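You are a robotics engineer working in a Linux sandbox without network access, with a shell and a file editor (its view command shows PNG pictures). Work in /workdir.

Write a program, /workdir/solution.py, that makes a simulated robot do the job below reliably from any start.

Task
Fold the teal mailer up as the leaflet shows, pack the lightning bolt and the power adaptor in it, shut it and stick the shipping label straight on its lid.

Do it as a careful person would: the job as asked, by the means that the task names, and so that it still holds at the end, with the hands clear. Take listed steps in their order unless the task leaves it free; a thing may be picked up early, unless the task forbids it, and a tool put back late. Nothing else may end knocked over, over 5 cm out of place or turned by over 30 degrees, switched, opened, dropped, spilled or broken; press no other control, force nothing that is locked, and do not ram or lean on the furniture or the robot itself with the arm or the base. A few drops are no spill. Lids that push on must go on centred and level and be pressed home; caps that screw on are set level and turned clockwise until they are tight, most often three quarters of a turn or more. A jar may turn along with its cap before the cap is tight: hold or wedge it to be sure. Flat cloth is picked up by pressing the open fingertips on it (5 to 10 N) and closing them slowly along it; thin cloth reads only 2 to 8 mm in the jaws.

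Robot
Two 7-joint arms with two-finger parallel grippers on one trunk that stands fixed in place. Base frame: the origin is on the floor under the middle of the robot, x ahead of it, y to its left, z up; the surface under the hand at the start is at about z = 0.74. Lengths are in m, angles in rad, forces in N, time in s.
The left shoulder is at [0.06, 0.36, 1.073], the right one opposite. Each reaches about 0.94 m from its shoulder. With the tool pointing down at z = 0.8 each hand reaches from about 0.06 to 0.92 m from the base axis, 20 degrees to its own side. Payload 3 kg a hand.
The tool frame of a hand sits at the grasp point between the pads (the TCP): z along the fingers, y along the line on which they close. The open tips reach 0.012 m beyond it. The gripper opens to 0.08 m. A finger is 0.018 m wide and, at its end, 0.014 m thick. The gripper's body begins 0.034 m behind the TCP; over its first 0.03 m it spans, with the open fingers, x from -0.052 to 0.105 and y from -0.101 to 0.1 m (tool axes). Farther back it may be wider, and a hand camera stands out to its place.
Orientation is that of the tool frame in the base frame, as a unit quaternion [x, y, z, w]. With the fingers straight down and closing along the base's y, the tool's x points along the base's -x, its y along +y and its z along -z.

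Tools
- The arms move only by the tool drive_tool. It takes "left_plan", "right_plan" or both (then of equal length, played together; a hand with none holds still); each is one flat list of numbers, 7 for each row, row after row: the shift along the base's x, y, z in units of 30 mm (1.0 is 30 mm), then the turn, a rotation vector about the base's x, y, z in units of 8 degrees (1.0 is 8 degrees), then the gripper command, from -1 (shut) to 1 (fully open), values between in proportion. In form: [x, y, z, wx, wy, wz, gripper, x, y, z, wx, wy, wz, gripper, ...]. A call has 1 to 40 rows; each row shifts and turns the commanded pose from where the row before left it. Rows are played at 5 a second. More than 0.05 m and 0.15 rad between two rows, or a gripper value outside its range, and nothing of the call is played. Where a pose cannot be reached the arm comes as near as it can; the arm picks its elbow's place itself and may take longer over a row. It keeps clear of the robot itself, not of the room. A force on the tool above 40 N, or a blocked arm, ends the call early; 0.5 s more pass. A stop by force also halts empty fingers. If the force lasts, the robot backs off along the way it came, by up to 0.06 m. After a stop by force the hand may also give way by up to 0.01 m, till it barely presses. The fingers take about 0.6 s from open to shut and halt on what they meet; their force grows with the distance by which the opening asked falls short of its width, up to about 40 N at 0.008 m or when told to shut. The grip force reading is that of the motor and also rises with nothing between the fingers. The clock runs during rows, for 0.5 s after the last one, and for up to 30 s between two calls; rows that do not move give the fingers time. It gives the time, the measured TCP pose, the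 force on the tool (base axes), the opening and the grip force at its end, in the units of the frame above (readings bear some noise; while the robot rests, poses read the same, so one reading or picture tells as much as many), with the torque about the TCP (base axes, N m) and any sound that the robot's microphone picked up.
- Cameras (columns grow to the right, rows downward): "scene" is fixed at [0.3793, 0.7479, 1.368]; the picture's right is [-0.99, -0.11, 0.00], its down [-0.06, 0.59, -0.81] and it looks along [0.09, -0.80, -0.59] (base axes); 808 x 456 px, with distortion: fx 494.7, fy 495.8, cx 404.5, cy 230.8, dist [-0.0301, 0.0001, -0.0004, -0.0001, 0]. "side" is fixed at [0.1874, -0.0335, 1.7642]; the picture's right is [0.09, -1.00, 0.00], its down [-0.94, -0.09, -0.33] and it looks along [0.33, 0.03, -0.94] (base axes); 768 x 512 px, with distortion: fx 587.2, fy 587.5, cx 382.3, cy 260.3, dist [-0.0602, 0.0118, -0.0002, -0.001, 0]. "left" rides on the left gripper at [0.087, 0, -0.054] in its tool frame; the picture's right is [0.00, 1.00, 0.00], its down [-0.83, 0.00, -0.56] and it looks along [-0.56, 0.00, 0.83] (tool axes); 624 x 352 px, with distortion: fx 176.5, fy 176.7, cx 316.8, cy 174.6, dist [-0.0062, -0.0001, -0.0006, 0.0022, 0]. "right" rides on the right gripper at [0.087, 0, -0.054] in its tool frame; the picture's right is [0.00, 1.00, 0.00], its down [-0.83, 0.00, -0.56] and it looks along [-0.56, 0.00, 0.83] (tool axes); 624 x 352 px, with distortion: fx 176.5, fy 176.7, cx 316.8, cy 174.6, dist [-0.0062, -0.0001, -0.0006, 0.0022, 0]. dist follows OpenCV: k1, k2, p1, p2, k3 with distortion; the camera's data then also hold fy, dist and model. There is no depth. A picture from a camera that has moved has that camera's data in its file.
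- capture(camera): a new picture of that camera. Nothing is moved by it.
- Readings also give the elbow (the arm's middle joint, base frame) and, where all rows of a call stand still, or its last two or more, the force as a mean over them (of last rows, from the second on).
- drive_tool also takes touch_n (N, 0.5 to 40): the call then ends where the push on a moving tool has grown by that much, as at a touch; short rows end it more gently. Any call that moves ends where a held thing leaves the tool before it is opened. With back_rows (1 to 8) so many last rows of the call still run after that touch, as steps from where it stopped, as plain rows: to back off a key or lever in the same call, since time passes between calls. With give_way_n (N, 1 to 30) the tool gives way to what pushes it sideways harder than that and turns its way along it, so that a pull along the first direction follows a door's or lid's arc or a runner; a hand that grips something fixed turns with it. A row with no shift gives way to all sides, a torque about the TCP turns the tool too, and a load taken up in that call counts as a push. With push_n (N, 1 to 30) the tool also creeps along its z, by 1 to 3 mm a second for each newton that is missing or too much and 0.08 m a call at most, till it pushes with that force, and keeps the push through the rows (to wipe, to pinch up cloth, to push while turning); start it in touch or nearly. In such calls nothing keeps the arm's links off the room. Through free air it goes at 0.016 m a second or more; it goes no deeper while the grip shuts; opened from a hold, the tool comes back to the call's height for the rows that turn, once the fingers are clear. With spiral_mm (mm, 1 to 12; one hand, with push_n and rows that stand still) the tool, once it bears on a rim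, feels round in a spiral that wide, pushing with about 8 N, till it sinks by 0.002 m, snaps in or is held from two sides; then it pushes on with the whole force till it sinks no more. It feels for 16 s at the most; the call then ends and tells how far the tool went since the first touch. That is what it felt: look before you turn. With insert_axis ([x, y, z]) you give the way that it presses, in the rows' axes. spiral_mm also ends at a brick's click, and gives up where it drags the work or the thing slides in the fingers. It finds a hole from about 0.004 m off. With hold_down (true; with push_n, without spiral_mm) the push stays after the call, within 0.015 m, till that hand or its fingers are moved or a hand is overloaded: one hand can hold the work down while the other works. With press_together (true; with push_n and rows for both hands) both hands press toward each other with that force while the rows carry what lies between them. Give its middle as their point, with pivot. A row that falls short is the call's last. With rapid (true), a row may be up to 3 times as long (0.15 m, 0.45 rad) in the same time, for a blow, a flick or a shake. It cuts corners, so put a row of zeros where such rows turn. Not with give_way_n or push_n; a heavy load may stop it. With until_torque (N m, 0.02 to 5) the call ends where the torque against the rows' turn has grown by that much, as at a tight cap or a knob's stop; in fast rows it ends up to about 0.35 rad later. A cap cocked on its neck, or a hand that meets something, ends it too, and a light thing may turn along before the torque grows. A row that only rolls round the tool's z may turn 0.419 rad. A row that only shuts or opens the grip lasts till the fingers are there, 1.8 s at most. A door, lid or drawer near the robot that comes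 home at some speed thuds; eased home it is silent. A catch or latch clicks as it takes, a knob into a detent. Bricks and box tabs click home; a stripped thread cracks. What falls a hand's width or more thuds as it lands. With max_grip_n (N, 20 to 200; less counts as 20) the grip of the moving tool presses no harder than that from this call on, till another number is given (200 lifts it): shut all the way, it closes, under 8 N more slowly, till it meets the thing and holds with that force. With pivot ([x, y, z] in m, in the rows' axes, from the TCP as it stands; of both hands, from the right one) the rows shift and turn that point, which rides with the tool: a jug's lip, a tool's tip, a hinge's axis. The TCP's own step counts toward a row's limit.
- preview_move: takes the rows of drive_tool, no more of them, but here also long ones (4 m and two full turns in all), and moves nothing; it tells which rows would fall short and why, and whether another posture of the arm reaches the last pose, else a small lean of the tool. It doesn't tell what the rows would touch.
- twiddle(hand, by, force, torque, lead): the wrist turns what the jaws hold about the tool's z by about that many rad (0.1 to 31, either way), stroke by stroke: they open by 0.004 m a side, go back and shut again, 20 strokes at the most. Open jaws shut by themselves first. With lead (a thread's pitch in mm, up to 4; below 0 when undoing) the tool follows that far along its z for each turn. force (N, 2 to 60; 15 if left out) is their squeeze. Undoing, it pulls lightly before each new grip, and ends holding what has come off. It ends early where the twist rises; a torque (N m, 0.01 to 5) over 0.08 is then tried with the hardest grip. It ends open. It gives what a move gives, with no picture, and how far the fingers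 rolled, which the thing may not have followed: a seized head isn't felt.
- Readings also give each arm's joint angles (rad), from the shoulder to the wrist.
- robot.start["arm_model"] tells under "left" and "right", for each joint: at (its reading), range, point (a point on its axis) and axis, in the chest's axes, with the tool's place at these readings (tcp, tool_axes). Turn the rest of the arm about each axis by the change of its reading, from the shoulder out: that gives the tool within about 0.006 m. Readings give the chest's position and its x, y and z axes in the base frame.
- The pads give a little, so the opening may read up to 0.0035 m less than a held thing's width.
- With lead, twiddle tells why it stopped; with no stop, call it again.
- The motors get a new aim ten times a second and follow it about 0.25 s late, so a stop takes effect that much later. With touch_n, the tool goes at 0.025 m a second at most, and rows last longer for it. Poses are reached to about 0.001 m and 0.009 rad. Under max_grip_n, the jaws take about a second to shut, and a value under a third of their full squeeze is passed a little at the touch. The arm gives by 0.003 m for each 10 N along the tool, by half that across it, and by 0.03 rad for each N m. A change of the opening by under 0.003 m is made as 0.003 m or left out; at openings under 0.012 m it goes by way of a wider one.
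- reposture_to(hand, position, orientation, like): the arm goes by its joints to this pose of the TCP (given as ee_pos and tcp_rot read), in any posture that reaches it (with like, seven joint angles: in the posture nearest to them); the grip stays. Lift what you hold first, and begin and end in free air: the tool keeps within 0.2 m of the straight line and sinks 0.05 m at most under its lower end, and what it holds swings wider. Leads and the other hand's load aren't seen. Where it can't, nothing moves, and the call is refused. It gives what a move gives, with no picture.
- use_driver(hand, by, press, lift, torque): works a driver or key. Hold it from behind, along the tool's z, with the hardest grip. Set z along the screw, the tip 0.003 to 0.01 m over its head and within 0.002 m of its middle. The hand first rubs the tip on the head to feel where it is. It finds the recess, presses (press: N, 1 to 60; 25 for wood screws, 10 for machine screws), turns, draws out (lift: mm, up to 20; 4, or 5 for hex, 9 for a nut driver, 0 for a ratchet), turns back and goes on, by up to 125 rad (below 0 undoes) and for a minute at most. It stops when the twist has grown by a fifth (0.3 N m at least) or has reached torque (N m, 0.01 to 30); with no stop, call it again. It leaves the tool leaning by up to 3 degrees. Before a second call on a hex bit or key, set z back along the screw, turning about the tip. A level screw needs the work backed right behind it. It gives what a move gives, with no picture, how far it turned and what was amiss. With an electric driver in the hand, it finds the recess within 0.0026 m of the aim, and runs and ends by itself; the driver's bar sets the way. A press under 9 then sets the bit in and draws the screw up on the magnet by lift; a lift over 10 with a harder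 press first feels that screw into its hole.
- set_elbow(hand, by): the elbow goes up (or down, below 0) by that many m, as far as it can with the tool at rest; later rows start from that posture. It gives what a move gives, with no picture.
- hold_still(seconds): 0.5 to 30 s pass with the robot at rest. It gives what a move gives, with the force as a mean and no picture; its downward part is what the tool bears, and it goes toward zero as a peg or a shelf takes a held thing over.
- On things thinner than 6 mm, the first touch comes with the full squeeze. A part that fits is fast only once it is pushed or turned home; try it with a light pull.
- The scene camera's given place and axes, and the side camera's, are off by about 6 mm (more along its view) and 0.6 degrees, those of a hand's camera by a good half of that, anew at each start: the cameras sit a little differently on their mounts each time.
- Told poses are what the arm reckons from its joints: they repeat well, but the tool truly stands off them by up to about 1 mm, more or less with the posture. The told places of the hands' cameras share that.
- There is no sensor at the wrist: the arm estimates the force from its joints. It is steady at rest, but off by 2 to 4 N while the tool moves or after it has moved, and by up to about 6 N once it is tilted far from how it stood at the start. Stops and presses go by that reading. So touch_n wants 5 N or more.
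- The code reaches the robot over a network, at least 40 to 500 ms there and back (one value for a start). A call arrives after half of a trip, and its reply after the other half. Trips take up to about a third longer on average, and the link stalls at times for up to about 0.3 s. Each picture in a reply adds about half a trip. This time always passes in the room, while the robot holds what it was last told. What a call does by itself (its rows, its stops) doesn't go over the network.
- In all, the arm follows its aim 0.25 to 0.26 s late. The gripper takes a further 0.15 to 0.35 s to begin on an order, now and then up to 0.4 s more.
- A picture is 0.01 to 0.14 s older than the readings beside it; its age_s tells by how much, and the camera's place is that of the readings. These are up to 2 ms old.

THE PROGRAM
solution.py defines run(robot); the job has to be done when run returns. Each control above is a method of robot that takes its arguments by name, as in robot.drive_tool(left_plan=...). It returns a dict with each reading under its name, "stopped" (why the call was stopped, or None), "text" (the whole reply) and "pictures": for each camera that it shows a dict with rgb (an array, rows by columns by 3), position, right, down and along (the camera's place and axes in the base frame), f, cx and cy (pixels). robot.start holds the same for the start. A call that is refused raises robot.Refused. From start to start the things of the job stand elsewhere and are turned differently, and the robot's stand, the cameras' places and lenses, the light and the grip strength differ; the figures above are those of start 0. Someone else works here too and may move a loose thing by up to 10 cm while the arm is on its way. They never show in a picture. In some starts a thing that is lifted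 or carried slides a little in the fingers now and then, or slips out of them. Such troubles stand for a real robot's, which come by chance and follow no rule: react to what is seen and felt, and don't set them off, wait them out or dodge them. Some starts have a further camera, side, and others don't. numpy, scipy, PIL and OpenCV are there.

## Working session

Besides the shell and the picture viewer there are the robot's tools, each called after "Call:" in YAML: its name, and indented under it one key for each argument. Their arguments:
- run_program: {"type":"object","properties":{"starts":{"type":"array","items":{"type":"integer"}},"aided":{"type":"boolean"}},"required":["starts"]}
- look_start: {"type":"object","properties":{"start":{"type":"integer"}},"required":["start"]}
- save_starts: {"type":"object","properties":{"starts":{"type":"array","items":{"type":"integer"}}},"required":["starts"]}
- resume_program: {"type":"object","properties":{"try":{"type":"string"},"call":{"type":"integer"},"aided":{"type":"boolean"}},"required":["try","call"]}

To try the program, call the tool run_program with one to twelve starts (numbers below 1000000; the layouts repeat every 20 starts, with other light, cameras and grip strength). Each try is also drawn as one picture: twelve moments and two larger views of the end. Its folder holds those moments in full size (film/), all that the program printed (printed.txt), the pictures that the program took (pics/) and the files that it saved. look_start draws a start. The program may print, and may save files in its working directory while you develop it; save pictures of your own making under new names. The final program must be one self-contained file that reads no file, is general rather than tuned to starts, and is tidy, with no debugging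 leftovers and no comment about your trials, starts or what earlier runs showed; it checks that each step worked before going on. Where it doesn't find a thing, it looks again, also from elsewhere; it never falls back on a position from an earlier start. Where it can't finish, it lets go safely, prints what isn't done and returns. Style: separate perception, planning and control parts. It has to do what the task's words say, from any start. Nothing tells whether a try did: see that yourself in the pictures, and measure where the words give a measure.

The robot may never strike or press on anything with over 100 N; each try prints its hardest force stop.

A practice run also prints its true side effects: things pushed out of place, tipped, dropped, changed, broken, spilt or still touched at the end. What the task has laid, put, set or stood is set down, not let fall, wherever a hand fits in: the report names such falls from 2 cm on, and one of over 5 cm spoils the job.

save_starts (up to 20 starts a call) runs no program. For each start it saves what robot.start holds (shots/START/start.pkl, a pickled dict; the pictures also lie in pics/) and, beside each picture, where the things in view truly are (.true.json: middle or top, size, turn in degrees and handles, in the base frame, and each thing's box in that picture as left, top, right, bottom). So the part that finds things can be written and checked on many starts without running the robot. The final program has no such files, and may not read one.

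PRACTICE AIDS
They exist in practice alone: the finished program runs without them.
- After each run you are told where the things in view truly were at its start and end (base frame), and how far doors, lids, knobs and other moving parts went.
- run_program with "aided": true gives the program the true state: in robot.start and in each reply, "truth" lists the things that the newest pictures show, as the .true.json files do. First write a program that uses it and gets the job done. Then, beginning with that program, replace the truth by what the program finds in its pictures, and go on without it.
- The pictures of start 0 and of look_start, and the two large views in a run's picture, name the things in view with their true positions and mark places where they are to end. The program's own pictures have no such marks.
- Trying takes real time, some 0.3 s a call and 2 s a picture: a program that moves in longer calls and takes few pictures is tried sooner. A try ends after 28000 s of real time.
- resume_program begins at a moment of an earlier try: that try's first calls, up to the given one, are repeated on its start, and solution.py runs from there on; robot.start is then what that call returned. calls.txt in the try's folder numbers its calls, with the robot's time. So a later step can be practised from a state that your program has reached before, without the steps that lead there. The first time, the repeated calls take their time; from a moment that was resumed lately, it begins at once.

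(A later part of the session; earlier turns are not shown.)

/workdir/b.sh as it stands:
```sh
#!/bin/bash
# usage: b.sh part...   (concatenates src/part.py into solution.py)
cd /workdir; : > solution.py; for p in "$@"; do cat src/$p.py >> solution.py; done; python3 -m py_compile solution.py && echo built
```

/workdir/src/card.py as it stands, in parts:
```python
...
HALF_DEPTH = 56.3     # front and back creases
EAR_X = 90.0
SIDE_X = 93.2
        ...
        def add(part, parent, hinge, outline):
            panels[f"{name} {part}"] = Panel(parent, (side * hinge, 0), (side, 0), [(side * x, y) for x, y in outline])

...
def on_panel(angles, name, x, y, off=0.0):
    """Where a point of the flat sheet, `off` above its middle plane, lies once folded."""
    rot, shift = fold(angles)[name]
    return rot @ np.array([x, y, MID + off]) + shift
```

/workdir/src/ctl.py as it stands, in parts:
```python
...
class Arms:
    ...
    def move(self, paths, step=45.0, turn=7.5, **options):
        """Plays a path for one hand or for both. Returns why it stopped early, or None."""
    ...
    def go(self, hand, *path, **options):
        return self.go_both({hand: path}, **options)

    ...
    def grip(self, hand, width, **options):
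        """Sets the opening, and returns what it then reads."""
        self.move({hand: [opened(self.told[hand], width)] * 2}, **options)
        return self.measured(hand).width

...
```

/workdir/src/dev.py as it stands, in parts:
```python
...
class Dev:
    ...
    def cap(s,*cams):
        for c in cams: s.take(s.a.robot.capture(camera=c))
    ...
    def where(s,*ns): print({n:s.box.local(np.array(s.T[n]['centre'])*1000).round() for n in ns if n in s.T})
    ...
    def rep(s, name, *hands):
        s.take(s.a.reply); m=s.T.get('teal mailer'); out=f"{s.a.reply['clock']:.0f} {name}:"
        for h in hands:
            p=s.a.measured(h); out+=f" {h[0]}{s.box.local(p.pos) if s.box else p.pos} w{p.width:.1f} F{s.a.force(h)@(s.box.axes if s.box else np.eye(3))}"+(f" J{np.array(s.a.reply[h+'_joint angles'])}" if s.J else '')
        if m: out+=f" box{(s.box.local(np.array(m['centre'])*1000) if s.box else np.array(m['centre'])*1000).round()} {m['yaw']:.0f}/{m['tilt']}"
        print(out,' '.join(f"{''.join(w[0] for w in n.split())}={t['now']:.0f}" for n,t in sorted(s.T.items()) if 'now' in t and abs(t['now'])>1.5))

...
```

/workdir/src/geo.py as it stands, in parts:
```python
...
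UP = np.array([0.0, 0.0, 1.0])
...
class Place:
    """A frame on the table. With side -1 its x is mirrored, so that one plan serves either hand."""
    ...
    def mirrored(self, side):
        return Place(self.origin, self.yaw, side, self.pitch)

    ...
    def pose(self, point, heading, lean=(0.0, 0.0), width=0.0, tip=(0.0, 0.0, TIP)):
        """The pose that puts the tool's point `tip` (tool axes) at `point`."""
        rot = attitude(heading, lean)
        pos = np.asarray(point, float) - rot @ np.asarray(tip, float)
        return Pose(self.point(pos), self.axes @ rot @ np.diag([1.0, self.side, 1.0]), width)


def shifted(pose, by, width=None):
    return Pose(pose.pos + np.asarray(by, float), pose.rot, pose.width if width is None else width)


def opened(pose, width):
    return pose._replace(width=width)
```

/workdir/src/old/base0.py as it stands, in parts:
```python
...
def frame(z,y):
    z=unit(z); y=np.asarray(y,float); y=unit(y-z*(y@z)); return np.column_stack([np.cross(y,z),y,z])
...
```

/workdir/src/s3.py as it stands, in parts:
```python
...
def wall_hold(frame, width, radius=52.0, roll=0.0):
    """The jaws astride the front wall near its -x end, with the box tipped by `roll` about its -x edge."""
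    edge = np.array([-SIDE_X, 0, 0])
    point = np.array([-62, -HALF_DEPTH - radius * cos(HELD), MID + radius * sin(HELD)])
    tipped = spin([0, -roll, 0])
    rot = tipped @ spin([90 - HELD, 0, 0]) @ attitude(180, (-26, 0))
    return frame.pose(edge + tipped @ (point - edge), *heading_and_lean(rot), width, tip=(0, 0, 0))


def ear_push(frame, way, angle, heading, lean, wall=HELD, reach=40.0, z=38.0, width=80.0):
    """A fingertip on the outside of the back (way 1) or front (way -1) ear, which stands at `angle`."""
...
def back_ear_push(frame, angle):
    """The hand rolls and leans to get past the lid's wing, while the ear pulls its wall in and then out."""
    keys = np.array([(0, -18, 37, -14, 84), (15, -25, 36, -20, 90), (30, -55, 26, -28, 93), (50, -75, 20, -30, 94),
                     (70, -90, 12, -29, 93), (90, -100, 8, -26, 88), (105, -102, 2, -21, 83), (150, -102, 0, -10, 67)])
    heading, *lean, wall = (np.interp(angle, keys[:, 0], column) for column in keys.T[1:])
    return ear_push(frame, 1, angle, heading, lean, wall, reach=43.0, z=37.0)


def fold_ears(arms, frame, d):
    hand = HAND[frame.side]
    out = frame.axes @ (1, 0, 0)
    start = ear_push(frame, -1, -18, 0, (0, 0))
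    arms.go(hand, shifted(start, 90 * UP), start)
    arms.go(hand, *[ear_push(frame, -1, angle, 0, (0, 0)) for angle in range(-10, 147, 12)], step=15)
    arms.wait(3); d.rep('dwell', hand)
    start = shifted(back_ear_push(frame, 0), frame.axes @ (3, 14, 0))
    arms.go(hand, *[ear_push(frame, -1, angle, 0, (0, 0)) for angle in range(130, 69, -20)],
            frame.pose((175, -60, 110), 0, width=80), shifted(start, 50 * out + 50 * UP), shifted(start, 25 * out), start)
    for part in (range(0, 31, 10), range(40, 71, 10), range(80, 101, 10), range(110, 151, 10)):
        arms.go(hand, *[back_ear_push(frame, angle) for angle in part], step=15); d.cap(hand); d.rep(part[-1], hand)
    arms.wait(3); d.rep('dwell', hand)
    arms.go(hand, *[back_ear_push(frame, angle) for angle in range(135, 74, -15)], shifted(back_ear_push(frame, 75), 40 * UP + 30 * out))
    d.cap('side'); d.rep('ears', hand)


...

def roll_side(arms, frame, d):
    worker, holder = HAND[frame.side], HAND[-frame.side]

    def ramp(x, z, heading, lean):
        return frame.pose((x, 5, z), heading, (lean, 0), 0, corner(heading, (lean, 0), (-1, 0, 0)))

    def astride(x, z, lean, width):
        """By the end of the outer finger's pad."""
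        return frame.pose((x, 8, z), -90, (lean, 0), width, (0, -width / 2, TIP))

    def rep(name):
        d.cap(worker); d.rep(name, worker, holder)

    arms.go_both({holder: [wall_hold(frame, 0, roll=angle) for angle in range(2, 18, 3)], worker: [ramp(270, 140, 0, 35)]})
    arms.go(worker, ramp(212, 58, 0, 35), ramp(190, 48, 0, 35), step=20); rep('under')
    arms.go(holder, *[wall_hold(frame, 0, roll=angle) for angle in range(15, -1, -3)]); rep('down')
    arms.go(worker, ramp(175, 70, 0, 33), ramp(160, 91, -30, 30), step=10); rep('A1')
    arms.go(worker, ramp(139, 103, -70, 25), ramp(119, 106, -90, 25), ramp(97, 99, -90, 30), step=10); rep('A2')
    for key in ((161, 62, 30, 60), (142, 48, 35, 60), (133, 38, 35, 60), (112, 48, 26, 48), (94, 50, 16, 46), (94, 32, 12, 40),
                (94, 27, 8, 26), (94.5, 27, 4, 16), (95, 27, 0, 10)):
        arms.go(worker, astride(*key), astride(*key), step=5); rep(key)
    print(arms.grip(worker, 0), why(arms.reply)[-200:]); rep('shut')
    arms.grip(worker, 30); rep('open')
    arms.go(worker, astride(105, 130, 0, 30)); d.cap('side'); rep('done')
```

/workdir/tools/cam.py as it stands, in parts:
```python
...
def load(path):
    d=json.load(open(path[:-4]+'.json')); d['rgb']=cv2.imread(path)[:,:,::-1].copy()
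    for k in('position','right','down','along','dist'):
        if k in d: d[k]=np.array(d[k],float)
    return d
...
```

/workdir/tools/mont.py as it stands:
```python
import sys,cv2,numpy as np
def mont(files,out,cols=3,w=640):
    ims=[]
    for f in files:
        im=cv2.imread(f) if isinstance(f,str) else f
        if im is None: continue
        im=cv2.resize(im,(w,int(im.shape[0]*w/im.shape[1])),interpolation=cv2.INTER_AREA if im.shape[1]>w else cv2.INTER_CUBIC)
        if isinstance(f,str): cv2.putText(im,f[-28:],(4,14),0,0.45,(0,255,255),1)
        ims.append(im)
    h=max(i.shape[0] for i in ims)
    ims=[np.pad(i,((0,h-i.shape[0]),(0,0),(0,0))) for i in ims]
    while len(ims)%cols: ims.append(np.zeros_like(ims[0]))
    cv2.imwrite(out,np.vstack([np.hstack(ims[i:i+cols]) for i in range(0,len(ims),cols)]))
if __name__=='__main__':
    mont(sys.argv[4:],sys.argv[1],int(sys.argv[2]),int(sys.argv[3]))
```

Call:
resume_program:
  try: "035_start16"
  call: 82
  aided: true

```text
start 16: the program ran to its end; ended at 329 s after 53 calls; force stops 0; side effects: order box front is still touched; picture: runs/036_start16/film.png
truly, at the start (base frame, m): teal mailer middle [0.423, 0.002, 0.741], turned -82.0 degrees; lightning bolt middle [0.537, 0.267, 0.748], turned -145.0 degrees; teal mailer inside top [0.427, 0.002, 0.743], turned -82.0 degrees; power adaptor middle [0.549, 0.404, 0.751], turned 160.0 degrees; shipping label middle [0.602, -0.355, 0.815], turned -65.0 degrees; label feeder middle [0.637, -0.339, 0.777], turned -65.0 degrees; teal mailer left lid wing middle [0.582, 0.13, 0.741], turned to 0.0 degrees (shut 90.0, open 0.0); teal mailer right back ear middle [0.525, -0.1, 0.741], turned to 0.0 degrees (shut 90.0, open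 0.0); teal mailer right inner wall middle [0.45, -0.191, 0.741], turned to 0.0 degrees (shut 90.0, open 0.0); teal mailer right wall top middle [0.445, -0.157, 0.741], turned to 0.0 degrees (shut 90.0, open 0.0); teal mailer left back ear middle [0.493, 0.127, 0.741], turned to 0.0 degrees (shut 90.0, open 0.0); teal mailer right lid wing middle [0.611, -0.079, 0.741], turned to 0.0 degrees (shut 90.0, open 0.0); teal mailer right outer wall middle [0.44, -0.122, 0.741], turned to -0.0 degrees (shut 90.0, open 0.0); teal mailer left inner wall middle [0.397, 0.194, 0.741], turned to 0.0 degrees (shut 90.0, open 0.0); pink neon reel middle [0.875, 0.38, 0.758], turned 12.0 degrees; teal mailer left wall top middle [0.401, 0.16, 0.741], turned to 0.0 degrees (shut 90.0, open 0.0)
truly, at the end (base frame, m): teal mailer middle [0.412, -0.001, 0.742], turned -89.0 degrees; lightning bolt middle [0.537, 0.267, 0.748], turned -145.0 degrees; teal mailer inside top [0.416, -0.001, 0.744], turned -89.0 degrees; power adaptor middle [0.549, 0.404, 0.751], turned 160.0 degrees; shipping label middle [0.602, -0.355, 0.815], turned -65.0 degrees; teal mailer right front ear middle [0.355, -0.116, 0.773], turned to -0.6 degrees (shut 90.0, open 0.0); teal mailer front wall middle [0.353, -0.001, 0.773], turned to 84.9 degrees (shut 90.0, open 0.0); teal mailer left lid wing middle [0.478, 0.107, 0.858], turned to 0.1 degrees (shut 90.0, open 0.0); teal mailer right outer wall middle [0.414, -0.126, 0.744], turned to 0.5 degrees (shut 90.0, open 0.0); teal mailer lid middle [0.48, 0.001, 0.859], turned to 14.8 degrees (shut 90.0, open 0.0); teal mailer left back ear middle [0.457, 0.108, 0.775], turned to 43.7 degrees (shut 90.0, open 0.0); teal mailer left front ear middle [0.375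, 0.097, 0.774], turned to 71.5 degrees (shut 90.0, open 0.0); teal mailer tuck flap middle [0.476, 0.002, 0.941], turned to 1.0 degrees (shut 90.0, open 0.0); teal mailer right wall top middle [0.415, -0.16, 0.744], turned to 1.2 degrees (shut 90.0, open 0.0); teal mailer right back ear middle [0.477, -0.114, 0.773], turned to -1.1 degrees (shut 90.0, open 0.0); teal mailer back wall middle [0.476, 0.001, 0.773], turned to 77.7 degrees (shut 90.0, open 0.0)
truly, parts that move: teal mailer left lid wing turns from 90 (shut) to 0 (open) degrees: 0 at the start, 0 to 0.2 on the way, 0.1 at the end; teal mailer right back ear turns from 90 (shut) to 0 (open) degrees: 0 at the start, -1.4 to 0 on the way, -1.1 at the end; teal mailer right inner wall turns from 90 (shut) to 0 (open) degrees: 0 at the start, 0 to 0.5 on the way, 0.5 at the end; teal mailer right wall top turns from 90 (shut) to 0 (open) degrees: 0 at the start, 0 to 5.3 on the way, 1.2 at the end; teal mailer left back ear turns from 90 (shut) to 0 (open) degrees: 0 at the start, -1.4 to 102.1 on the way, 43.7 at the end; teal mailer right lid wing turns from 90 (shut) to 0 (open) degrees: 0 at the start, 0 to 0 on the way, 0 at the end; teal mailer right outer wall turns from 90 (shut) to 0 (open) degrees: -0 at the start, -0 to 2.5 on the way, 0.5 at the end; teal mailer left inner wall turns from 90 (shut) to 0 (open) degrees: 0 at the start, -0.6 to 0.3 on the way, -0.1 at the end
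rwt=4
288 down: l[-203.8    4.1   52.9] w0.0 F[0.5 1.  1.9] r[ 62.2 -61.4  55.9] w2.9 F[ 3.  -0.1  3.7] box[ 2. -0.  3.] -90/1 fw=85 lbe=44 lfe=72
291 A1: l[-177.8   12.1   94. ] w0.0 F[0.1 1.2 0.9] r[ 62.  -61.2  55.6] w2.6 F[0.6 1.1 2.3] box[ 1. -0.  3.] -89/1 fw=85 lbe=44 lfe=72
295 A2: l[-114.5    4.3  102.7] w0.0 F[0.5 1.9 1.4] r[ 62.1 -61.4  55.4] w2.6 F[ 2.9 -1.3  2.9] box[ 1. -0.  3.] -89/1 fw=85 lbe=44 lfe=72 l=15
298 (161, 62, 30, 60): l[-140.4    7.9   88.6] w59.8 F[1.  2.1 1.3] r[ 62.2 -61.6  55.3] w2.6 F[ 0.6 -1.   0.6] box[ 1. -0.  2.] -89/1 fw=85 lbe=44 lfe=72
301 (142, 48, 35, 60): l[-124.3    7.8   75.5] w59.8 F[0.9 2.2 1.7] r[ 62.1 -61.6  55.2] w2.9 F[ 3.  -2.3  1.1] box[ 1. -0.  2.] -89/1 fw=85 lbe=44 lfe=72
304 (133, 38, 35, 60): l[-114.9    7.2   65.7] w59.8 F[0.1 1.9 3.6] r[ 62.1 -61.6  55.1] w2.9 F[ 2.  -1.9  0.6] box[ 1. -0.  2.] -89/1 bw=80 fw=85 lbe=44 lfe=72
307 (112, 48, 26, 48): l[-96.    7.3  70.3] w46.8 F[1.1 1.3 1.6] r[ 62.2 -61.7  55.1] w2.9 F[-0.2  0.1  1.5] box[ 1. -1.  2.] -89/1 bw=79 fw=85 lbe=44 lfe=72 l=15
310 (94, 50, 16, 46): l[-74.8   7.5  68.9] w46.8 F[-0.6  1.   1.9] r[ 62.1 -61.6  55.1] w2.9 F[0.2 0.5 1. ] box[ 1. -1.  2.] -89/1 bw=78 fw=85 lbe=44 lfe=72 l=15
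313 (94, 32, 12, 40): l[-77.2   7.6  48. ] w40.8 F[0.1 0.3 2. ] r[ 62.1 -61.6  55. ] w2.9 F[0.1 0.4 0.9] box[ 1. -1.  2.] -89/1 bw=78 fw=85 lbe=44 lfe=72 l=15
315 (94, 27, 8, 26): l[-82.6   7.8  41.5] w26.0 F[1.9 1.3 0.9] r[ 62.1 -61.6  55. ] w2.9 F[0.3 0.5 0. ] box[ 1. -1.  2.] -89/1 bw=78 fw=85 lbe=44 lfe=72 l=15
318 (94.5, 27, 4, 16): l[-87.1   7.7  39.8] w15.9 F[1.  0.4 0.4] r[ 62.1 -61.7  55. ] w2.9 F[ 0.2  0.7 -0.3] box[ 1. -1.  2.] -89/1 bw=78 fw=85 lbe=44 lfe=72
320 (95, 27, 0, 10): l[-89.7   7.6  39.7] w9.9 F[0.4 0.8 0.6] r[ 62.1 -61.6  54.9] w2.9 F[ 0.   0.6 -0.2] box[ 1. -1.  2.] -89/0 bw=78 fw=85 lbe=44 lfe=72
0.0  angles: [2.857, -0.555, -2.367, 2.457, -0.967, 0.457, 1.337] | right_joint angles: [-0.881, 1.138, 1.108, 2.599, -1.96, 0.522, 0.232] | left joints allow a turn about the tool's z of: [5.061, -0.698]
323 shut: l[-89.7   7.5  39.6] w0.0 F[0.4 0.8 0.6] r[ 62.1 -61.6  54.9] w2.9 F[ 0.1  0.5 -0.3] box[ 1. -1.  2.] -89/0 bw=78 fw=85 lbe=44 lfe=72
325 open: l[-89.7   7.5  39.6] w29.9 F[0.4 0.8 0.6] r[ 62.1 -61.6  54.9] w2.9 F[ 0.1  0.5 -0.5] box[ 1. -1.  2.] -89/0 bw=78 fw=85 lbe=44 lfe=72
328 done: l[-90.    7.4 142. ] w29.9 F[ 0.3  1.5 -0.1] r[ 62.  -61.7  54.9] w2.9 F[ 1.2 -2.9  1.2] box[ 1. -1.  2.] -89/0 bw=78 fw=85 lbe=44 lfe=72 l=15
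```

```bash
cd /workdir && head -12 runs/036_start16/printed.txt; python3 tools/mont.py view/m.png 3 520 $(ls runs/036_start16/pics/*left.png | head -6)
```

```text
245 dwell: l[-66.  -75.7  51.2] w80.0 F[-1.1  1.   0.7] box[-0. -1.  2.] -89/0 bw=78 fw=85 lfe=145
252 30: l[-173.    67.    48.1] w79.8 F[0.  2.2 0.9] box[-1. -1.  2.] -89/1 fw=86 lbe=35 lfe=84
255 70: l[-162.    19.7   41.6] w79.8 F[-0.5  2.3  1.7] box[-1. -1.  2.] -89/0 fw=86 lbe=71 lfe=84
257 100: l[-137.8    5.4   41.9] w79.8 F[-0.3  1.1 -0.8] box[-0. -1.  2.] -89/0 fw=85 lbe=102 lfe=84
260 150: l[-104.8   28.2   46.7] w80.0 F[1.2 0.8 0.7] box[16. 13.  4.] -102/1 fw=86 lbe=55 lfe=83 row=2
265 dwell: l[-104.7   28.4   46.9] w80.0 F[1.3 1.8 1.1] box[15. 12.  4.] -102/1 fw=87 lbe=55 lfe=83 row=2
268 ears: l[-188.3   16.3   80.6] w80.0 F[ 0.5  0.9 -0.1] box[0. 0. 2.] -89/0 fw=85 lbe=44 lfe=72
275 nudge: l[-39.5  61.9 216.8] w0.0 F[ 0.1  0.5 -0.2] box[-0. -1.  2.] -89/0 bw=82 fw=85 l=15
279 nudged: l[-249.3   59.1  262. ] w0.0 F[ 0.7 -0.   0.5] box[-0. -1.  2.] -89/0 bw=81 fw=85 lfe=72 l=15
284 under: l[-203.5    4.    52.7] w0.0 F[0.8 1.4 2.9] r[ 79.4 -61.7  62. ] w2.9 F[-0.2 -0.9  5. ] box[13. -0. 18.] -90/7 bw=81 fw=85 lbe=44 lfe=72 low=-3 row=2 rwt=4
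288 down: l[-203.8    4.1   52.9] w0.0 F[0.5 1.  1.9] r[ 62.2 -61.4  55.9] w2.9 F[ 3.  -0.1  3.7] box[ 2. -0.  3.] -90/1 fw=85 lbe=44 lfe=72
291 A1: l[-177.8   12.1   94. ] w0.0 F[0.1 1.2 0.9] r[ 62.  -61.2  55.6] w2.6 F[0.6 1.1 2.3] box[ 1. -0.  3.] -89/1 fw=85 lbe=44 lfe=72
```

View /workdir/view/m.png

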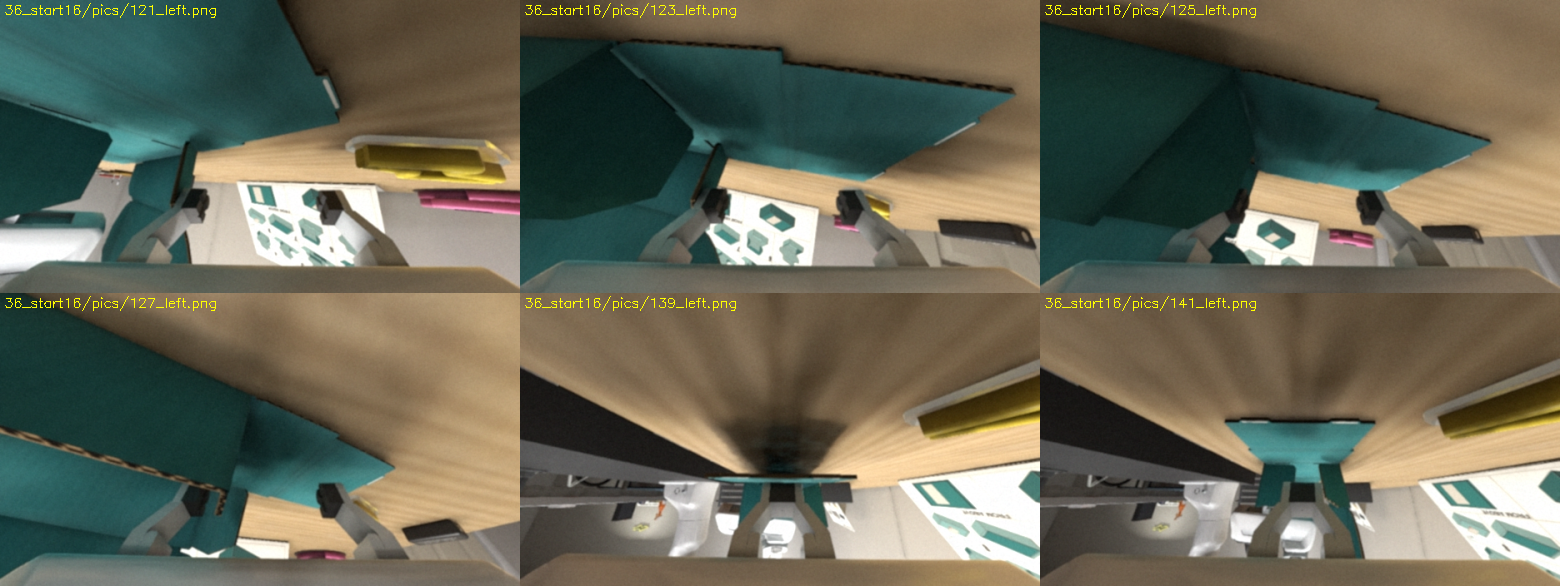

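```bash
cd /workdir && python3 - <<'E'
s=open('/workdir/src/s3.py').read()
s=s.replace('''    keys = np.array([(0, -18, 37, -14, 84), (15, -25, 36, -20, 90), (30, -55, 26, -28, 93), (50, -75, 20, -30, 94),
                     (70, -90, 12, -29, 93), (90, -100, 8, -26, 88), (105, -102, 2, -21, 83), (150, -102, 0, -10, 67)])
    heading, *lean, wall = (np.interp(angle, keys[:, 0], column) for column in keys.T[1:])
    return ear_push(frame, 1, angle, heading, lean, wall, reach=43.0, z=37.0)
''','''    keys = np.array([(0, -18, 37, -14, 84, 43), (15, -25, 36, -20, 90, 43), (30, -55, 26, -28, 93, 43),
                     (50, -75, 20, -30, 94, 43), (70, -90, 12, -29, 92, 43), (90, -100, 8, -26, 84, 42),
                     (115, -102, 2, -19, 74, 33), (150, -102, 0, -10, 64, 35)])
    heading, *lean, wall, reach = (np.interp(angle, keys[:, 0], column) for column in keys.T[1:])
    return ear_push(frame, 1, angle, heading, lean, wall, reach, z=36.0)


def back_ear_pinch(frame, wall, width, lift=0.0):
    point = on_panel({"back": wall, "right back ear": 90}, "right back ear", EAR_X + 40, HALF_DEPTH + 44)
    return frame.pose(point + lift * UP, -90, (0, 70 - wall), width, tip=(0, 0, 0))
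''')
i=s.index("    arms.go(hand, *[back_ear_push(frame, angle) for angle in range(135"); j=s.index("def roll_side")
s=s[:i]+'''    arms.go(hand, *[back_ear_push(frame, angle) for angle in range(135, 74, -15)], shifted(back_ear_push(frame, 75), 40 * UP + 10 * out),
            back_ear_pinch(frame, 68, 40, 45), back_ear_pinch(frame, 68, 40))
    d.cap(hand); d.rep('ears', hand)
    print(arms.grip(hand, 0))
    arms.go(hand, *[back_ear_pinch(frame, wall, 0) for wall in range(72, 91, 3)]); d.rep('pulled', hand)
    arms.grip(hand, 30)
    arms.go(hand, back_ear_pinch(frame, 90, 30, 50), shifted(back_ear_pinch(frame, 80, 0, 70), 120 * out))
    d.cap('side'); d.rep('free', hand)


'''+s[j:]
open('/workdir/src/s3.py','w').write(s)
E
cat > src/x4.py <<'E'

def main(a,d):
    box=Place([413,0,740],-89.3); d.box=box; arms=a
    F=box.mirrored(-1); a.told['right']=wall_hold(F,0)
    fold_ears(a,F,d)
    a.go('left',F.pose((300,5,140),0,(35,0)))
    for roll,lift in ((8,0),(17,0),(0,0),(0,20),(0,40),(8,40),(16,40),(0,0)):
        a.go('right',shifted(wall_hold(F,0,roll=roll),lift*UP),step=8,turn=3); d.cap('left'); d.rep((roll,lift),'right'); d.where('left inner wall')
E
./b.sh geo card ctl dev s0 s2 s3 x4
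```

```text
built
```

Call:
resume_program:
  try: "035_start16"
  call: 82
  aided: true

```text
start 16: the program ran to its end; ended at 304 s after 37 calls; force stops 0; side effects: order box front is still touched; picture: runs/037_start16/film.png
truly, at the start (base frame, m): teal mailer middle [0.423, 0.002, 0.741], turned -82.0 degrees; lightning bolt middle [0.537, 0.267, 0.748], turned -145.0 degrees; teal mailer inside top [0.427, 0.002, 0.743], turned -82.0 degrees; power adaptor middle [0.549, 0.404, 0.751], turned 160.0 degrees; shipping label middle [0.602, -0.355, 0.815], turned -65.0 degrees; label feeder middle [0.637, -0.339, 0.777], turned -65.0 degrees; teal mailer left lid wing middle [0.582, 0.13, 0.741], turned to 0.0 degrees (shut 90.0, open 0.0); teal mailer right back ear middle [0.525, -0.1, 0.741], turned to 0.0 degrees (shut 90.0, open 0.0); teal mailer right inner wall middle [0.45, -0.191, 0.741], turned to 0.0 degrees (shut 90.0, open 0.0); teal mailer right wall top middle [0.445, -0.157, 0.741], turned to 0.0 degrees (shut 90.0, open 0.0); teal mailer left back ear middle [0.493, 0.127, 0.741], turned to 0.0 degrees (shut 90.0, open 0.0); teal mailer right lid wing middle [0.611, -0.079, 0.741], turned to 0.0 degrees (shut 90.0, open 0.0); teal mailer right outer wall middle [0.44, -0.122, 0.741], turned to -0.0 degrees (shut 90.0, open 0.0); teal mailer left inner wall middle [0.397, 0.194, 0.741], turned to 0.0 degrees (shut 90.0, open 0.0); pink neon reel middle [0.875, 0.38, 0.758], turned 12.0 degrees; teal mailer left wall top middle [0.401, 0.16, 0.741], turned to 0.0 degrees (shut 90.0, open 0.0)
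truly, at the end (base frame, m): teal mailer middle [0.413, -0.001, 0.743], turned -90.0 degrees; lightning bolt middle [0.537, 0.267, 0.748], turned -145.0 degrees; teal mailer inside top [0.417, -0.001, 0.744], turned -90.0 degrees; power adaptor middle [0.549, 0.404, 0.751], turned 160.0 degrees; shipping label middle [0.602, -0.355, 0.815], turned -65.0 degrees; teal mailer right front ear middle [0.354, -0.116, 0.775], turned to -1.3 degrees (shut 90.0, open 0.0); teal mailer front wall middle [0.354, -0.001, 0.774], turned to 85.1 degrees (shut 90.0, open 0.0); teal mailer right outer wall middle [0.414, -0.126, 0.745], turned to 0.7 degrees (shut 90.0, open 0.0); teal mailer right wall top middle [0.414, -0.161, 0.746], turned to 1.2 degrees (shut 90.0, open 0.0); teal mailer right back ear middle [0.478, -0.115, 0.774], turned to -1.3 degrees (shut 90.0, open 0.0); teal mailer back wall middle [0.477, 0.0, 0.773], turned to 75.0 degrees (shut 90.0, open 0.0); teal mailer right inner wall middle [0.414, -0.195, 0.748], turned to 1.3 degrees (shut 90.0, open 0.0); teal mailer left front ear middle [0.378, 0.092, 0.774], turned to 83.4 degrees (shut 90.0, open 0.0); teal mailer right lid wing middle [0.497, -0.104, 0.859], turned to 0.0 degrees (shut 90.0, open 0.0); teal mailer lid middle [0.496, 0.001, 0.858], turned to 3.6 degrees (shut 90.0, open 0.0); teal mailer left back ear middle [0.452, 0.093, 0.777], turned to 82.5 degrees (shut 90.0, open 0.0)
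truly, parts that move: teal mailer left lid wing turns from 90 (shut) to 0 (open) degrees: 0 at the start, 0 to 0.2 on the way, 0.2 at the end; teal mailer right back ear turns from 90 (shut) to 0 (open) degrees: 0 at the start, -1.4 to 0 on the way, -1.3 at the end; teal mailer right inner wall turns from 90 (shut) to 0 (open) degrees: 0 at the start, 0 to 3.6 on the way, 1.3 at the end; teal mailer right wall top turns from 90 (shut) to 0 (open) degrees: 0 at the start, 0 to 4.9 on the way, 1.2 at the end; teal mailer left back ear turns from 90 (shut) to 0 (open) degrees: 0 at the start, -1.4 to 142.7 on the way, 82.5 at the end; teal mailer right lid wing turns from 90 (shut) to 0 (open) degrees: 0 at the start, 0 to 0 on the way, 0 at the end; teal mailer right outer wall turns from 90 (shut) to 0 (open) degrees: -0 at the start, -0 to 2.5 on the way, 0.7 at the end; teal mailer left inner wall turns from 90 (shut) to 0 (open) degrees: 0 at the start, 0 to 0.2 on the way, 0.2 at the end
245 dwell: l[-66.1 -75.9  50.5] w80.0 F[-0.7  1.2  0.4] box[-0. -1.  2.] -89/0 bw=78 fw=85 lfe=145
252 30: l[-172.7   67.2   46.8] w79.8 F[0.2 2.1 1.1] box[-1. -1.  3.] -89/1 fw=86 lbe=35 lfe=84
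255 70: l[-161.8   19.9   40.5] w79.8 F[-0.4  2.2  1.6] box[-1. -1.  2.] -89/0 fw=85 lbe=72 lfe=84
257 100: l[-139.    13.1   38.9] w79.8 F[-1.   0.7 -2.2] box[0. 0. 2.] -89/0 fw=85 lbe=102 lfe=84
260 150: l[-110.9   31.6   44.7] w79.8 F[-0.  -0.3  0.4] box[1. 1. 2.] -90/0 bw=54 fw=85 lbe=142 lfe=83
265 dwell: l[-111.    31.7   44.6] w79.8 F[0.4 0.3 0.3] box[0. 1. 2.] -90/0 bw=54 fw=85 lbe=143 lfe=83
269 ears: l[-90.3  36.1  57.5] w40.3 F[ 0.8  0.5 -0.1] box[0. 0. 2.] -89/0 bw=62 fw=85 lbe=83 lfe=83 l=3
2.6
274 pulled: l[-90.   16.7  45.4] w2.6 F[ 0.9 -0.2 -1.4] box[0. 0. 2.] -89/0 bw=84 fw=85 lbe=90 lfe=83 l=3
279 free: l[-209.9   25.1  122.3] w0.0 F[0.8 0.4 0.7] box[0. 0. 2.] -89/0 bw=82 fw=85 lbe=83
285 (8, 0): r[ 68.4 -61.9  60.5] w2.9 F[-5.1 -0.   6.7] box[ 2. -1. 15.] -89/6 bw=80 fw=85 lfe=83 l=3 row=2 rwt=3
{'left inner wall': array([-191.,   -3.,   36.])}
287 (17, 0): r[ 78.4 -62.2  62.9] w2.9 F[-2.4 -0.5  7.8] box[11. -0. 20.] -90/8 bw=80 fw=85 lfe=83 l=3 row=2 rwt=5
{'left inner wall': array([-181.,    2.,   47.])}
290 (0, 0): r[ 62.4 -62.   55.6] w2.6 F[ 4.2 -1.   4.9] box[ 2. -0.  3.] -90/1 bw=79 fw=85 lbe=83 lfe=83 l=4
{}
293 (0, 20): r[ 62.  -62.   73.7] w2.9 F[ 2.1 -0.3 -1.2] box[ 2. -1. 12.] -90/8 bw=78 fw=77 lfe=83 l=4
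{'left inner wall': array([-192.,    0.,   10.])}
295 (0, 40): r[ 62.3 -61.7  94.4] w2.6 F[ 0.8 -0.1 -1. ] box[ 3. -3. 23.] -90/19 bw=77 fw=66 lfe=83 l=4
{'left inner wall': array([-191.,   -2.,   20.])}
297 (8, 40): r[ 69.8 -61.6  98.6] w2.6 F[ 0.8 -2.  -0.2] box[ 1. -4. 35.] -90/20 bw=75 fw=66 lfe=83 row=2
{'left inner wall': array([-192.,   -3.,   57.])}
300 (16, 40): r[ 77.9 -61.8 101.4] w2.6 F[-0.6 -0.9 -1.3] box[ 2. -2. 55.] -90/19 bw=75 fw=73 lfe=83 riw=4 row=2 rwt=4
{'left inner wall': array([-185.,   -1.,  105.])}
303 (0, 0): r[ 62.  -61.4  56. ] w2.9 F[ 4.1 -2.   6.4] box[ 1. -0.  3.] -90/1 bw=75 fw=85 lbe=82 lfe=83 l=4
{}
```

```bash
cd /workdir && python3 - <<'E'
s=open('/workdir/src/s3.py').read()
s=s.replace("edge = np.array([-SIDE_X, 0, 0])","edge = np.array([-141.0, 0, 0])")
s=s.replace("for wall in range(72, 91, 3)","for wall in range(72, 97, 3)").replace("back_ear_pinch(frame, 90, 30, 50)","back_ear_pinch(frame, 86, 30), back_ear_pinch(frame, 86, 30, 50)")
s=s.replace("arms.go(worker, ramp(212, 58, 0, 35), ramp(190, 48, 0, 35), step=20)","arms.go(worker, ramp(240, 60, 0, 35), ramp(190, 48, 0, 35), step=20)")
s=s.replace("d.cap(worker); d.rep(name, worker, holder)","d.cap(worker); d.rep(name, worker)")
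open('/workdir/src/s3.py','w').write(s)
E
cat > src/x4.py <<'E'

def main(a,d):
    box=Place([413,0,740],-89.3); d.box=box; arms=a
    F=box.mirrored(-1); a.told['right']=wall_hold(F,0)
    roll_side(a,F,d)
E
./b.sh geo card ctl dev s0 s2 s3 x4; awk '$2>276 && $2<286' runs/037_start16/calls.txt
```

```text
built
100 276.2 s drive_tool
101 278.9 s drive_tool
102 279.4 s capture
103 283.3 s drive_tool
104 284.9 s drive_tool
105 285.4 s capture
```

Call:
resume_program:
  try: "037_start16"
  call: 102
  aided: true

```text
start 16: the program ran to its end; ended at 322 s after 26 calls; force stops 0; side effects: order box front is still touched; order box left side is still touched; order box left inner is still touched; picture: runs/038_start16/film.png
truly, at the start (base frame, m): teal mailer middle [0.423, 0.002, 0.741], turned -82.0 degrees; lightning bolt middle [0.537, 0.267, 0.748], turned -145.0 degrees; teal mailer inside top [0.427, 0.002, 0.743], turned -82.0 degrees; power adaptor middle [0.549, 0.404, 0.751], turned 160.0 degrees; shipping label middle [0.602, -0.355, 0.815], turned -65.0 degrees; label feeder middle [0.637, -0.339, 0.777], turned -65.0 degrees; teal mailer left lid wing middle [0.582, 0.13, 0.741], turned to 0.0 degrees (shut 90.0, open 0.0); teal mailer right back ear middle [0.525, -0.1, 0.741], turned to 0.0 degrees (shut 90.0, open 0.0); teal mailer right inner wall middle [0.45, -0.191, 0.741], turned to 0.0 degrees (shut 90.0, open 0.0); teal mailer right wall top middle [0.445, -0.157, 0.741], turned to 0.0 degrees (shut 90.0, open 0.0); teal mailer left back ear middle [0.493, 0.127, 0.741], turned to 0.0 degrees (shut 90.0, open 0.0); teal mailer right lid wing middle [0.611, -0.079, 0.741], turned to 0.0 degrees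 (shut 90.0, open 0.0); teal mailer right outer wall middle [0.44, -0.122, 0.741], turned to -0.0 degrees (shut 90.0, open 0.0); teal mailer left inner wall middle [0.397, 0.194, 0.741], turned to 0.0 degrees (shut 90.0, open 0.0); pink neon reel middle [0.875, 0.38, 0.758], turned 12.0 degrees; teal mailer left wall top middle [0.401, 0.16, 0.741], turned to 0.0 degrees (shut 90.0, open 0.0)
truly, at the end (base frame, m): teal mailer middle [0.413, 0.0, 0.742], turned -89.0 degrees; lightning bolt middle [0.537, 0.267, 0.748], turned -145.0 degrees; teal mailer inside top [0.417, 0.0, 0.743], turned -89.0 degrees; power adaptor middle [0.549, 0.404, 0.751], turned 160.0 degrees; shipping label middle [0.602, -0.355, 0.815], turned -65.0 degrees; teal mailer left inner wall middle [0.412, 0.085, 0.776], turned to 107.2 degrees (shut 90.0, open 0.0); teal mailer left outer wall middle [0.412, 0.094, 0.773], turned to 89.6 degrees (shut 90.0, open 0.0); teal mailer left wall top middle [0.412, 0.091, 0.806], turned to 67.1 degrees (shut 90.0, open 0.0); teal mailer left back ear middle [0.448, 0.091, 0.775], turned to 89.5 degrees (shut 90.0, open 0.0); teal mailer left front ear middle [0.378, 0.09, 0.774], turned to 89.5 degrees (shut 90.0, open 0.0); teal mailer right front ear middle [0.355, -0.115, 0.772], turned to -0.7 degrees (shut 90.0, open 0.0); teal mailer front wall middle [0.354, 0.0, 0.773], turned to 84.9 degrees (shut 90.0, open 0.0); teal mailer left lid wing middle [0.482, 0.107, 0.859], turned to 0.2 degrees (shut 90.0, open 0.0); teal mailer right outer wall middle [0.414, -0.125, 0.743], turned to 0.7 degrees (shut 90.0, open 0.0); teal mailer back wall middle [0.474, 0.001, 0.773], turned to 81.7 degrees (shut 90.0, open 0.0); teal mailer right wall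 top middle [0.415, -0.159, 0.743], turned to 1.2 degrees (shut 90.0, open 0.0)
truly, parts that move: teal mailer left lid wing turns from 90 (shut) to 0 (open) degrees: 0 at the start, 0 to 0.2 on the way, 0.2 at the end; teal mailer right back ear turns from 90 (shut) to 0 (open) degrees: 0 at the start, -1.4 to 0 on the way, -1.3 at the end; teal mailer right inner wall turns from 90 (shut) to 0 (open) degrees: 0 at the start, 0 to 4.9 on the way, 4.9 at the end; teal mailer right wall top turns from 90 (shut) to 0 (open) degrees: 0 at the start, 0 to 8.8 on the way, 1.2 at the end; teal mailer left back ear turns from 90 (shut) to 0 (open) degrees: 0 at the start, -1.4 to 142.7 on the way, 89.5 at the end; teal mailer right lid wing turns from 90 (shut) to 0 (open) degrees: 0 at the start, 0 to 0 on the way, 0 at the end; teal mailer right outer wall turns from 90 (shut) to 0 (open) degrees: -0 at the start, -0 to 2.5 on the way, 0.7 at the end; teal mailer left inner wall turns from 90 (shut) to 0 (open) degrees: 0 at the start, 0 to 110.8 on the way, 107.2 at the end
286 under: l[-204.2    5.2   53.3] w0.0 F[0.5 1.  1.5] box[ 7. -1. 42.] -89/16 bw=81 fw=85 lbe=83 lfe=83 row=2 rwt=9
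289 down: l[-204.5    5.2   53.2] w0.0 F[-0.4  1.2  1.2] box[ 1. -0.  2.] -90/0 fw=85 lbe=83 lfe=83 liw=8 low=24 lwt=9
292 A1: l[-178.2   13.8   94.7] w0.0 F[-2.6  1.5  2. ] box[1. 1. 2.] -90/0 fw=85 lbe=83 lfe=83 liw=7 low=47 lwt=8
297 A2: l[-115.4    5.6  103.3] w0.0 F[0.  1.2 2.1] box[ 1. -0.  2.] -90/0 fw=85 lbe=88 lfe=89 liw=4 low=85 lwt=5 l=3
300 (161, 62, 30, 60): l[-140.9    8.8   88.7] w60.3 F[0.  1.2 2.5] box[ 1. -0.  2.] -90/0 fw=85 lbe=89 lfe=89 liw=3 low=87 lwt=4
303 (142, 48, 35, 60): l[-125.5    9.5   77. ] w60.3 F[-2.7  1.4  4.5] box[ 1. -0.  2.] -90/0 fw=85 lbe=90 lfe=90 liw=10 low=90 lwt=14
306 (133, 38, 35, 60): l[-115.1    9.    67.5] w60.6 F[-0.2  1.9  7.4] box[ 1. -0.  2.] -90/0 bw=79 fw=85 lbe=91 lfe=90 liw=12 low=90 lwt=41
308 (112, 48, 26, 48): l[-96.7   9.2  71.9] w47.8 F[-2.8  1.4  4. ] box[ 2. -0.  2.] -90/0 bw=80 fw=85 lbe=99 lfe=109 liw=8 low=92 lwt=68
311 (94, 50, 16, 46): l[-75.7   8.9  69.8] w45.0 F[-1.2  1.2  3.5] box[ 1. -0.  2.] -90/0 bw=80 fw=85 lbe=100 lfe=96 liw=17 low=91 lwt=78 l=3
315 (94, 32, 12, 40): l[-77.3   9.1  49.2] w39.0 F[-1.1 -0.4  1.5] box[ 1. -0.  2.] -90/0 bw=81 fw=85 lbe=94 lfe=90 liw=59 low=90 lwt=72 l=3
317 (94, 27, 8, 26): l[-83.2   9.7  43.6] w24.4 F[0.4 1.8 3. ] box[ 1. -0.  2.] -90/0 bw=81 fw=85 lbe=93 lfe=90 liw=86 low=90 lwt=70
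320 (94.5, 27, 4, 16): l[-88.1   9.   41.3] w14.8 F[0.2 0.4 1.1] box[0. 0. 2.] -90/0 bw=81 fw=85 lbe=90 lfe=89 liw=102 low=90 lwt=70
TROUBLE a move was stopped: stopped in row 2 (left hand): the held thing left the tool; the commanded pose is now the measured one
left_joint angles: [2.852, -0.553, -2.363, 2.456, -0.967, 0.459, 1.335] | right_joint angles: [-0.878, 1.14, 1.11, 2.597, -1.96, 0.527, 0.237] | left joints allow a turn about the tool's z of: [5.061, -0.698] | stopped in row 2 (left hand): the held thing left the tool; the commanded pose is now the measured one
322 trouble: l[-90.1   8.6  40.9] w9.4 F[-0.1 -0.1 -0.2] r[ 61.6 -61.3  54.6] w2.9 F[ 0.1 -2.4 -0.1] box[0. 0. 2.] -89/0 bw=82 fw=85 lbe=90 lfe=90 liw=111 low=90 lwt=69
```

```bash
cd /workdir && python3 - <<'E'
import pickle
L=pickle.load(open('runs/038_start16/log.pkl','rb'))
ks=set()
for n,k,r in L:
    for key in r:
        if key not in L[0][2] and key not in ks: ks.add(key); print(r['clock'],key,r[key])
    t=[l for l in r['text'].split('\n') if not l.startswith(('left','right','chest','clock'))]
    if t: print(r['clock'],t)
E
python3 - <<'E'
s=open('/workdir/src/dev.py').read()
s=s.replace("        print(out,","        out+=''.join(' <'+l[:90]+'>' for l in s.a.reply['text'].split('\\n') if 'sound' in l or 'click' in l or 'heard' in l or 'microphone' in l)\n        print(out,")
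open('/workdir/src/dev.py','w').write(s)
E
cat > src/x4.py <<'E'

def main(a,d):
    box=Place([413,0,740],-89.3); d.box=box; arms=a
    F=box.mirrored(-1); a.told['right']=wall_hold(F,0); h='left'
    P=lambda z,w: F.pose((90,8,z),-90,width=w)
    def rep(n): d.rep(n,h); d.cap(h); d.rep(n,h)
    a.move({h:[P(28,0)]*3}); rep('shut')
    for z in (26,24,22):
        a.move({h:[P(z,0)]},step=1); rep(z)
    a.move({h:[P(22,30)]*3}); rep('open')
    a.move({h:[P(100,30)]}); rep('up')
E
./b.sh geo card ctl dev s0 s2 s3 x4; tail -2 runs/038_start16/calls.txt
```

```text
279.4 ['taken']
283.5 left joints allow a turn about the tool's z of [1.222, -4.538]
283.5 right joints allow a turn about the tool's z of [2.269, -4.887]
322.2 stopped in row 2 (left hand) the held thing left the tool; the commanded pose is now the measured one
322.2 ['stopped in row 2 (left hand): the held thing left the tool; the commanded pose is now the measured one']
built
127 320.1 s capture
128 322.2 s drive_tool
```

Call:
resume_program:
  try: "038_start16"
  call: 128
  aided: true

```text
start 16: the program ran to its end; ended at 337 s after 12 calls; force stops 0; side effects: order box front is still touched; picture: runs/039_start16/film.png
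truly, at the start (base frame, m): teal mailer middle [0.423, 0.002, 0.741], turned -82.0 degrees; lightning bolt middle [0.537, 0.267, 0.748], turned -145.0 degrees; teal mailer inside top [0.427, 0.002, 0.743], turned -82.0 degrees; power adaptor middle [0.549, 0.404, 0.751], turned 160.0 degrees; shipping label middle [0.602, -0.355, 0.815], turned -65.0 degrees; label feeder middle [0.637, -0.339, 0.777], turned -65.0 degrees; teal mailer left lid wing middle [0.582, 0.13, 0.741], turned to 0.0 degrees (shut 90.0, open 0.0); teal mailer right back ear middle [0.525, -0.1, 0.741], turned to 0.0 degrees (shut 90.0, open 0.0); teal mailer right inner wall middle [0.45, -0.191, 0.741], turned to 0.0 degrees (shut 90.0, open 0.0); teal mailer right wall top middle [0.445, -0.157, 0.741], turned to 0.0 degrees (shut 90.0, open 0.0); teal mailer left back ear middle [0.493, 0.127, 0.741], turned to 0.0 degrees (shut 90.0, open 0.0); teal mailer right lid wing middle [0.611, -0.079, 0.741], turned to 0.0 degrees (shut 90.0, open 0.0); teal mailer right outer wall middle [0.44, -0.122, 0.741], turned to -0.0 degrees (shut 90.0, open 0.0); teal mailer left inner wall middle [0.397, 0.194, 0.741], turned to 0.0 degrees (shut 90.0, open 0.0); pink neon reel middle [0.875, 0.38, 0.758], turned 12.0 degrees; teal mailer left wall top middle [0.401, 0.16, 0.741], turned to 0.0 degrees (shut 90.0, open 0.0)
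truly, at the end (base frame, m): teal mailer middle [0.413, 0.0, 0.742], turned -89.0 degrees; lightning bolt middle [0.537, 0.267, 0.748], turned -145.0 degrees; teal mailer inside top [0.417, 0.0, 0.743], turned -89.0 degrees; power adaptor middle [0.549, 0.404, 0.751], turned 160.0 degrees; shipping label middle [0.602, -0.355, 0.815], turned -65.0 degrees; teal mailer left inner wall middle [0.412, 0.103, 0.809], turned to 66.9 degrees (shut 90.0, open 0.0); teal mailer right front ear middle [0.355, -0.115, 0.772], turned to -0.7 degrees (shut 90.0, open 0.0); teal mailer front wall middle [0.353, 0.0, 0.773], turned to 84.8 degrees (shut 90.0, open 0.0); teal mailer left lid wing middle [0.483, 0.106, 0.859], turned to 0.2 degrees (shut 90.0, open 0.0); teal mailer left wall top middle [0.411, 0.132, 0.795], turned to 41.2 degrees (shut 90.0, open 0.0); teal mailer left back ear middle [0.448, 0.094, 0.775], turned to 82.7 degrees (shut 90.0, open 0.0); teal mailer left outer wall middle [0.411, 0.113, 0.767], turned to 52.1 degrees (shut 90.0, open 0.0); teal mailer left front ear middle [0.377, 0.093, 0.774], turned to 83.6 degrees (shut 90.0, open 0.0); teal mailer right outer wall middle [0.414, -0.125, 0.742], turned to 0.6 degrees (shut 90.0, open 0.0); teal mailer lid middle [0.484, 0.001, 0.858], turned to 3.6 degrees (shut 90.0, open 0.0); teal mailer right wall top middle [0.415, -0.16, 0.742], turned to 1.2 degrees (shut 90.0, open 0.0)
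truly, parts that move: teal mailer left lid wing turns from 90 (shut) to 0 (open) degrees: 0 at the start, 0 to 0.2 on the way, 0.2 at the end; teal mailer right back ear turns from 90 (shut) to 0 (open) degrees: 0 at the start, -1.4 to 0 on the way, -1.3 at the end; teal mailer right inner wall turns from 90 (shut) to 0 (open) degrees: 0 at the start, 0 to 4.9 on the way, 4.9 at the end; teal mailer right wall top turns from 90 (shut) to 0 (open) degrees: 0 at the start, 0 to 8.8 on the way, 1.2 at the end; teal mailer left back ear turns from 90 (shut) to 0 (open) degrees: 0 at the start, 0 to 100.1 on the way, 82.7 at the end; teal mailer right lid wing turns from 90 (shut) to 0 (open) degrees: 0 at the start, 0 to 0 on the way, 0 at the end; teal mailer right outer wall turns from 90 (shut) to 0 (open) degrees: -0 at the start, -0 to 2.5 on the way, 0.6 at the end; teal mailer left inner wall turns from 90 (shut) to 0 (open) degrees: 0 at the start, 0 to 112.3 on the way, 66.9 at the end
324 shut: l[-90.3   8.3  40.8] w8.8 F[1.  1.3 2.6] box[0. 0. 2.] -89/0 bw=82 fw=85 lbe=90 lfe=90 liw=112 low=90 lwt=68
324 shut: l[-90.3   8.3  40.8] w8.8 F[1.  1.3 2.6] box[0. 0. 2.] -89/0 bw=82 fw=85 lbe=90 lfe=90 liw=112 low=90 lwt=68
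326 26: l[-90.2   8.1  41. ] w8.8 F[ 0.9 -0.7  7.5] box[-0. -1.  2.] -89/0 bw=82 fw=85 lbe=90 lfe=90 liw=112 low=90 lwt=68
326 26: l[-90.2   8.1  41. ] w8.8 F[ 0.9 -0.7  7.5] box[-0. -1.  2.] -89/0 bw=82 fw=85 lbe=90 lfe=90 liw=112 low=90 lwt=68
328 24: l[-90.1   8.1  41. ] w8.8 F[-1.4 -1.2 14.8] box[-0. -1.  2.] -89/0 bw=82 fw=85 lbe=90 lfe=90 liw=112 low=90 lwt=68
328 24: l[-90.1   8.1  41. ] w8.8 F[-1.4 -1.2 14.8] box[-0. -1.  2.] -89/0 bw=82 fw=85 lbe=90 lfe=90 liw=112 low=90 lwt=68
330 22: l[-89.9   8.2  41. ] w8.8 F[-2.1 -2.7 21. ] box[-0. -1.  2.] -89/0 bw=82 fw=85 lbe=90 lfe=90 liw=112 low=90 lwt=68
330 22: l[-89.9   8.2  41. ] w8.8 F[-2.1 -2.7 21. ] box[-0. -1.  2.] -89/0 bw=82 fw=85 lbe=90 lfe=90 liw=112 low=90 lwt=68
334 open: l[-90.1   8.   41.2] w29.9 F[ 1.8  0.3 -0.5] box[-0. -1.  2.] -89/0 bw=82 fw=85 lbe=89 lfe=89 liw=100 low=89 lwt=63
334 open: l[-90.1   8.   41.2] w29.9 F[ 1.8  0.3 -0.5] box[-0. -1.  2.] -89/0 bw=82 fw=85 lbe=89 lfe=89 liw=100 low=89 lwt=63
336 up: l[-90.7   7.7 111.9] w29.9 F[ 1.3 -0.8 -1.2] box[0. 0. 2.] -89/0 fw=85 lbe=83 lfe=84 liw=67 low=52 lwt=41 l=4
336 up: l[-90.7   7.7 111.9] w29.9 F[ 1.3 -0.8 -1.2] box[0. 0. 2.] -89/0 fw=85 lbe=83 lfe=84 liw=67 low=52 lwt=41 l=4
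```

```bash
cd /workdir && cat > src/x4.py <<'E'

def main(a,d):
    box=Place([413,0,740],-89.3); d.box=box; arms=a
    F=box.mirrored(-1); a.told['right']=wall_hold(F,0); h='left'
    P=lambda z,w,x=88.5: F.pose((x,8,z),-90,width=w)
    def rep(n): d.rep(n,h)
    a.told[h]=opened(a.told[h],16)
    for z in (26,23,21,19,17):
        a.move({h:[P(z,16)]},step=1); rep(z)
    a.move({h:[P(17,12,89.5)]*3}); rep('12')
    a.move({h:[P(17,0,90)]*3}); rep('shut')
    a.move({h:[P(24,0,90)]},step=2); rep('rise')
    a.move({h:[P(24,30,90)]*3}); rep('open')
    a.move({h:[P(100,30)]}); d.cap(h); rep('up')
E
./b.sh geo card ctl dev s0 s2 s3 x4
```

```text
built
```

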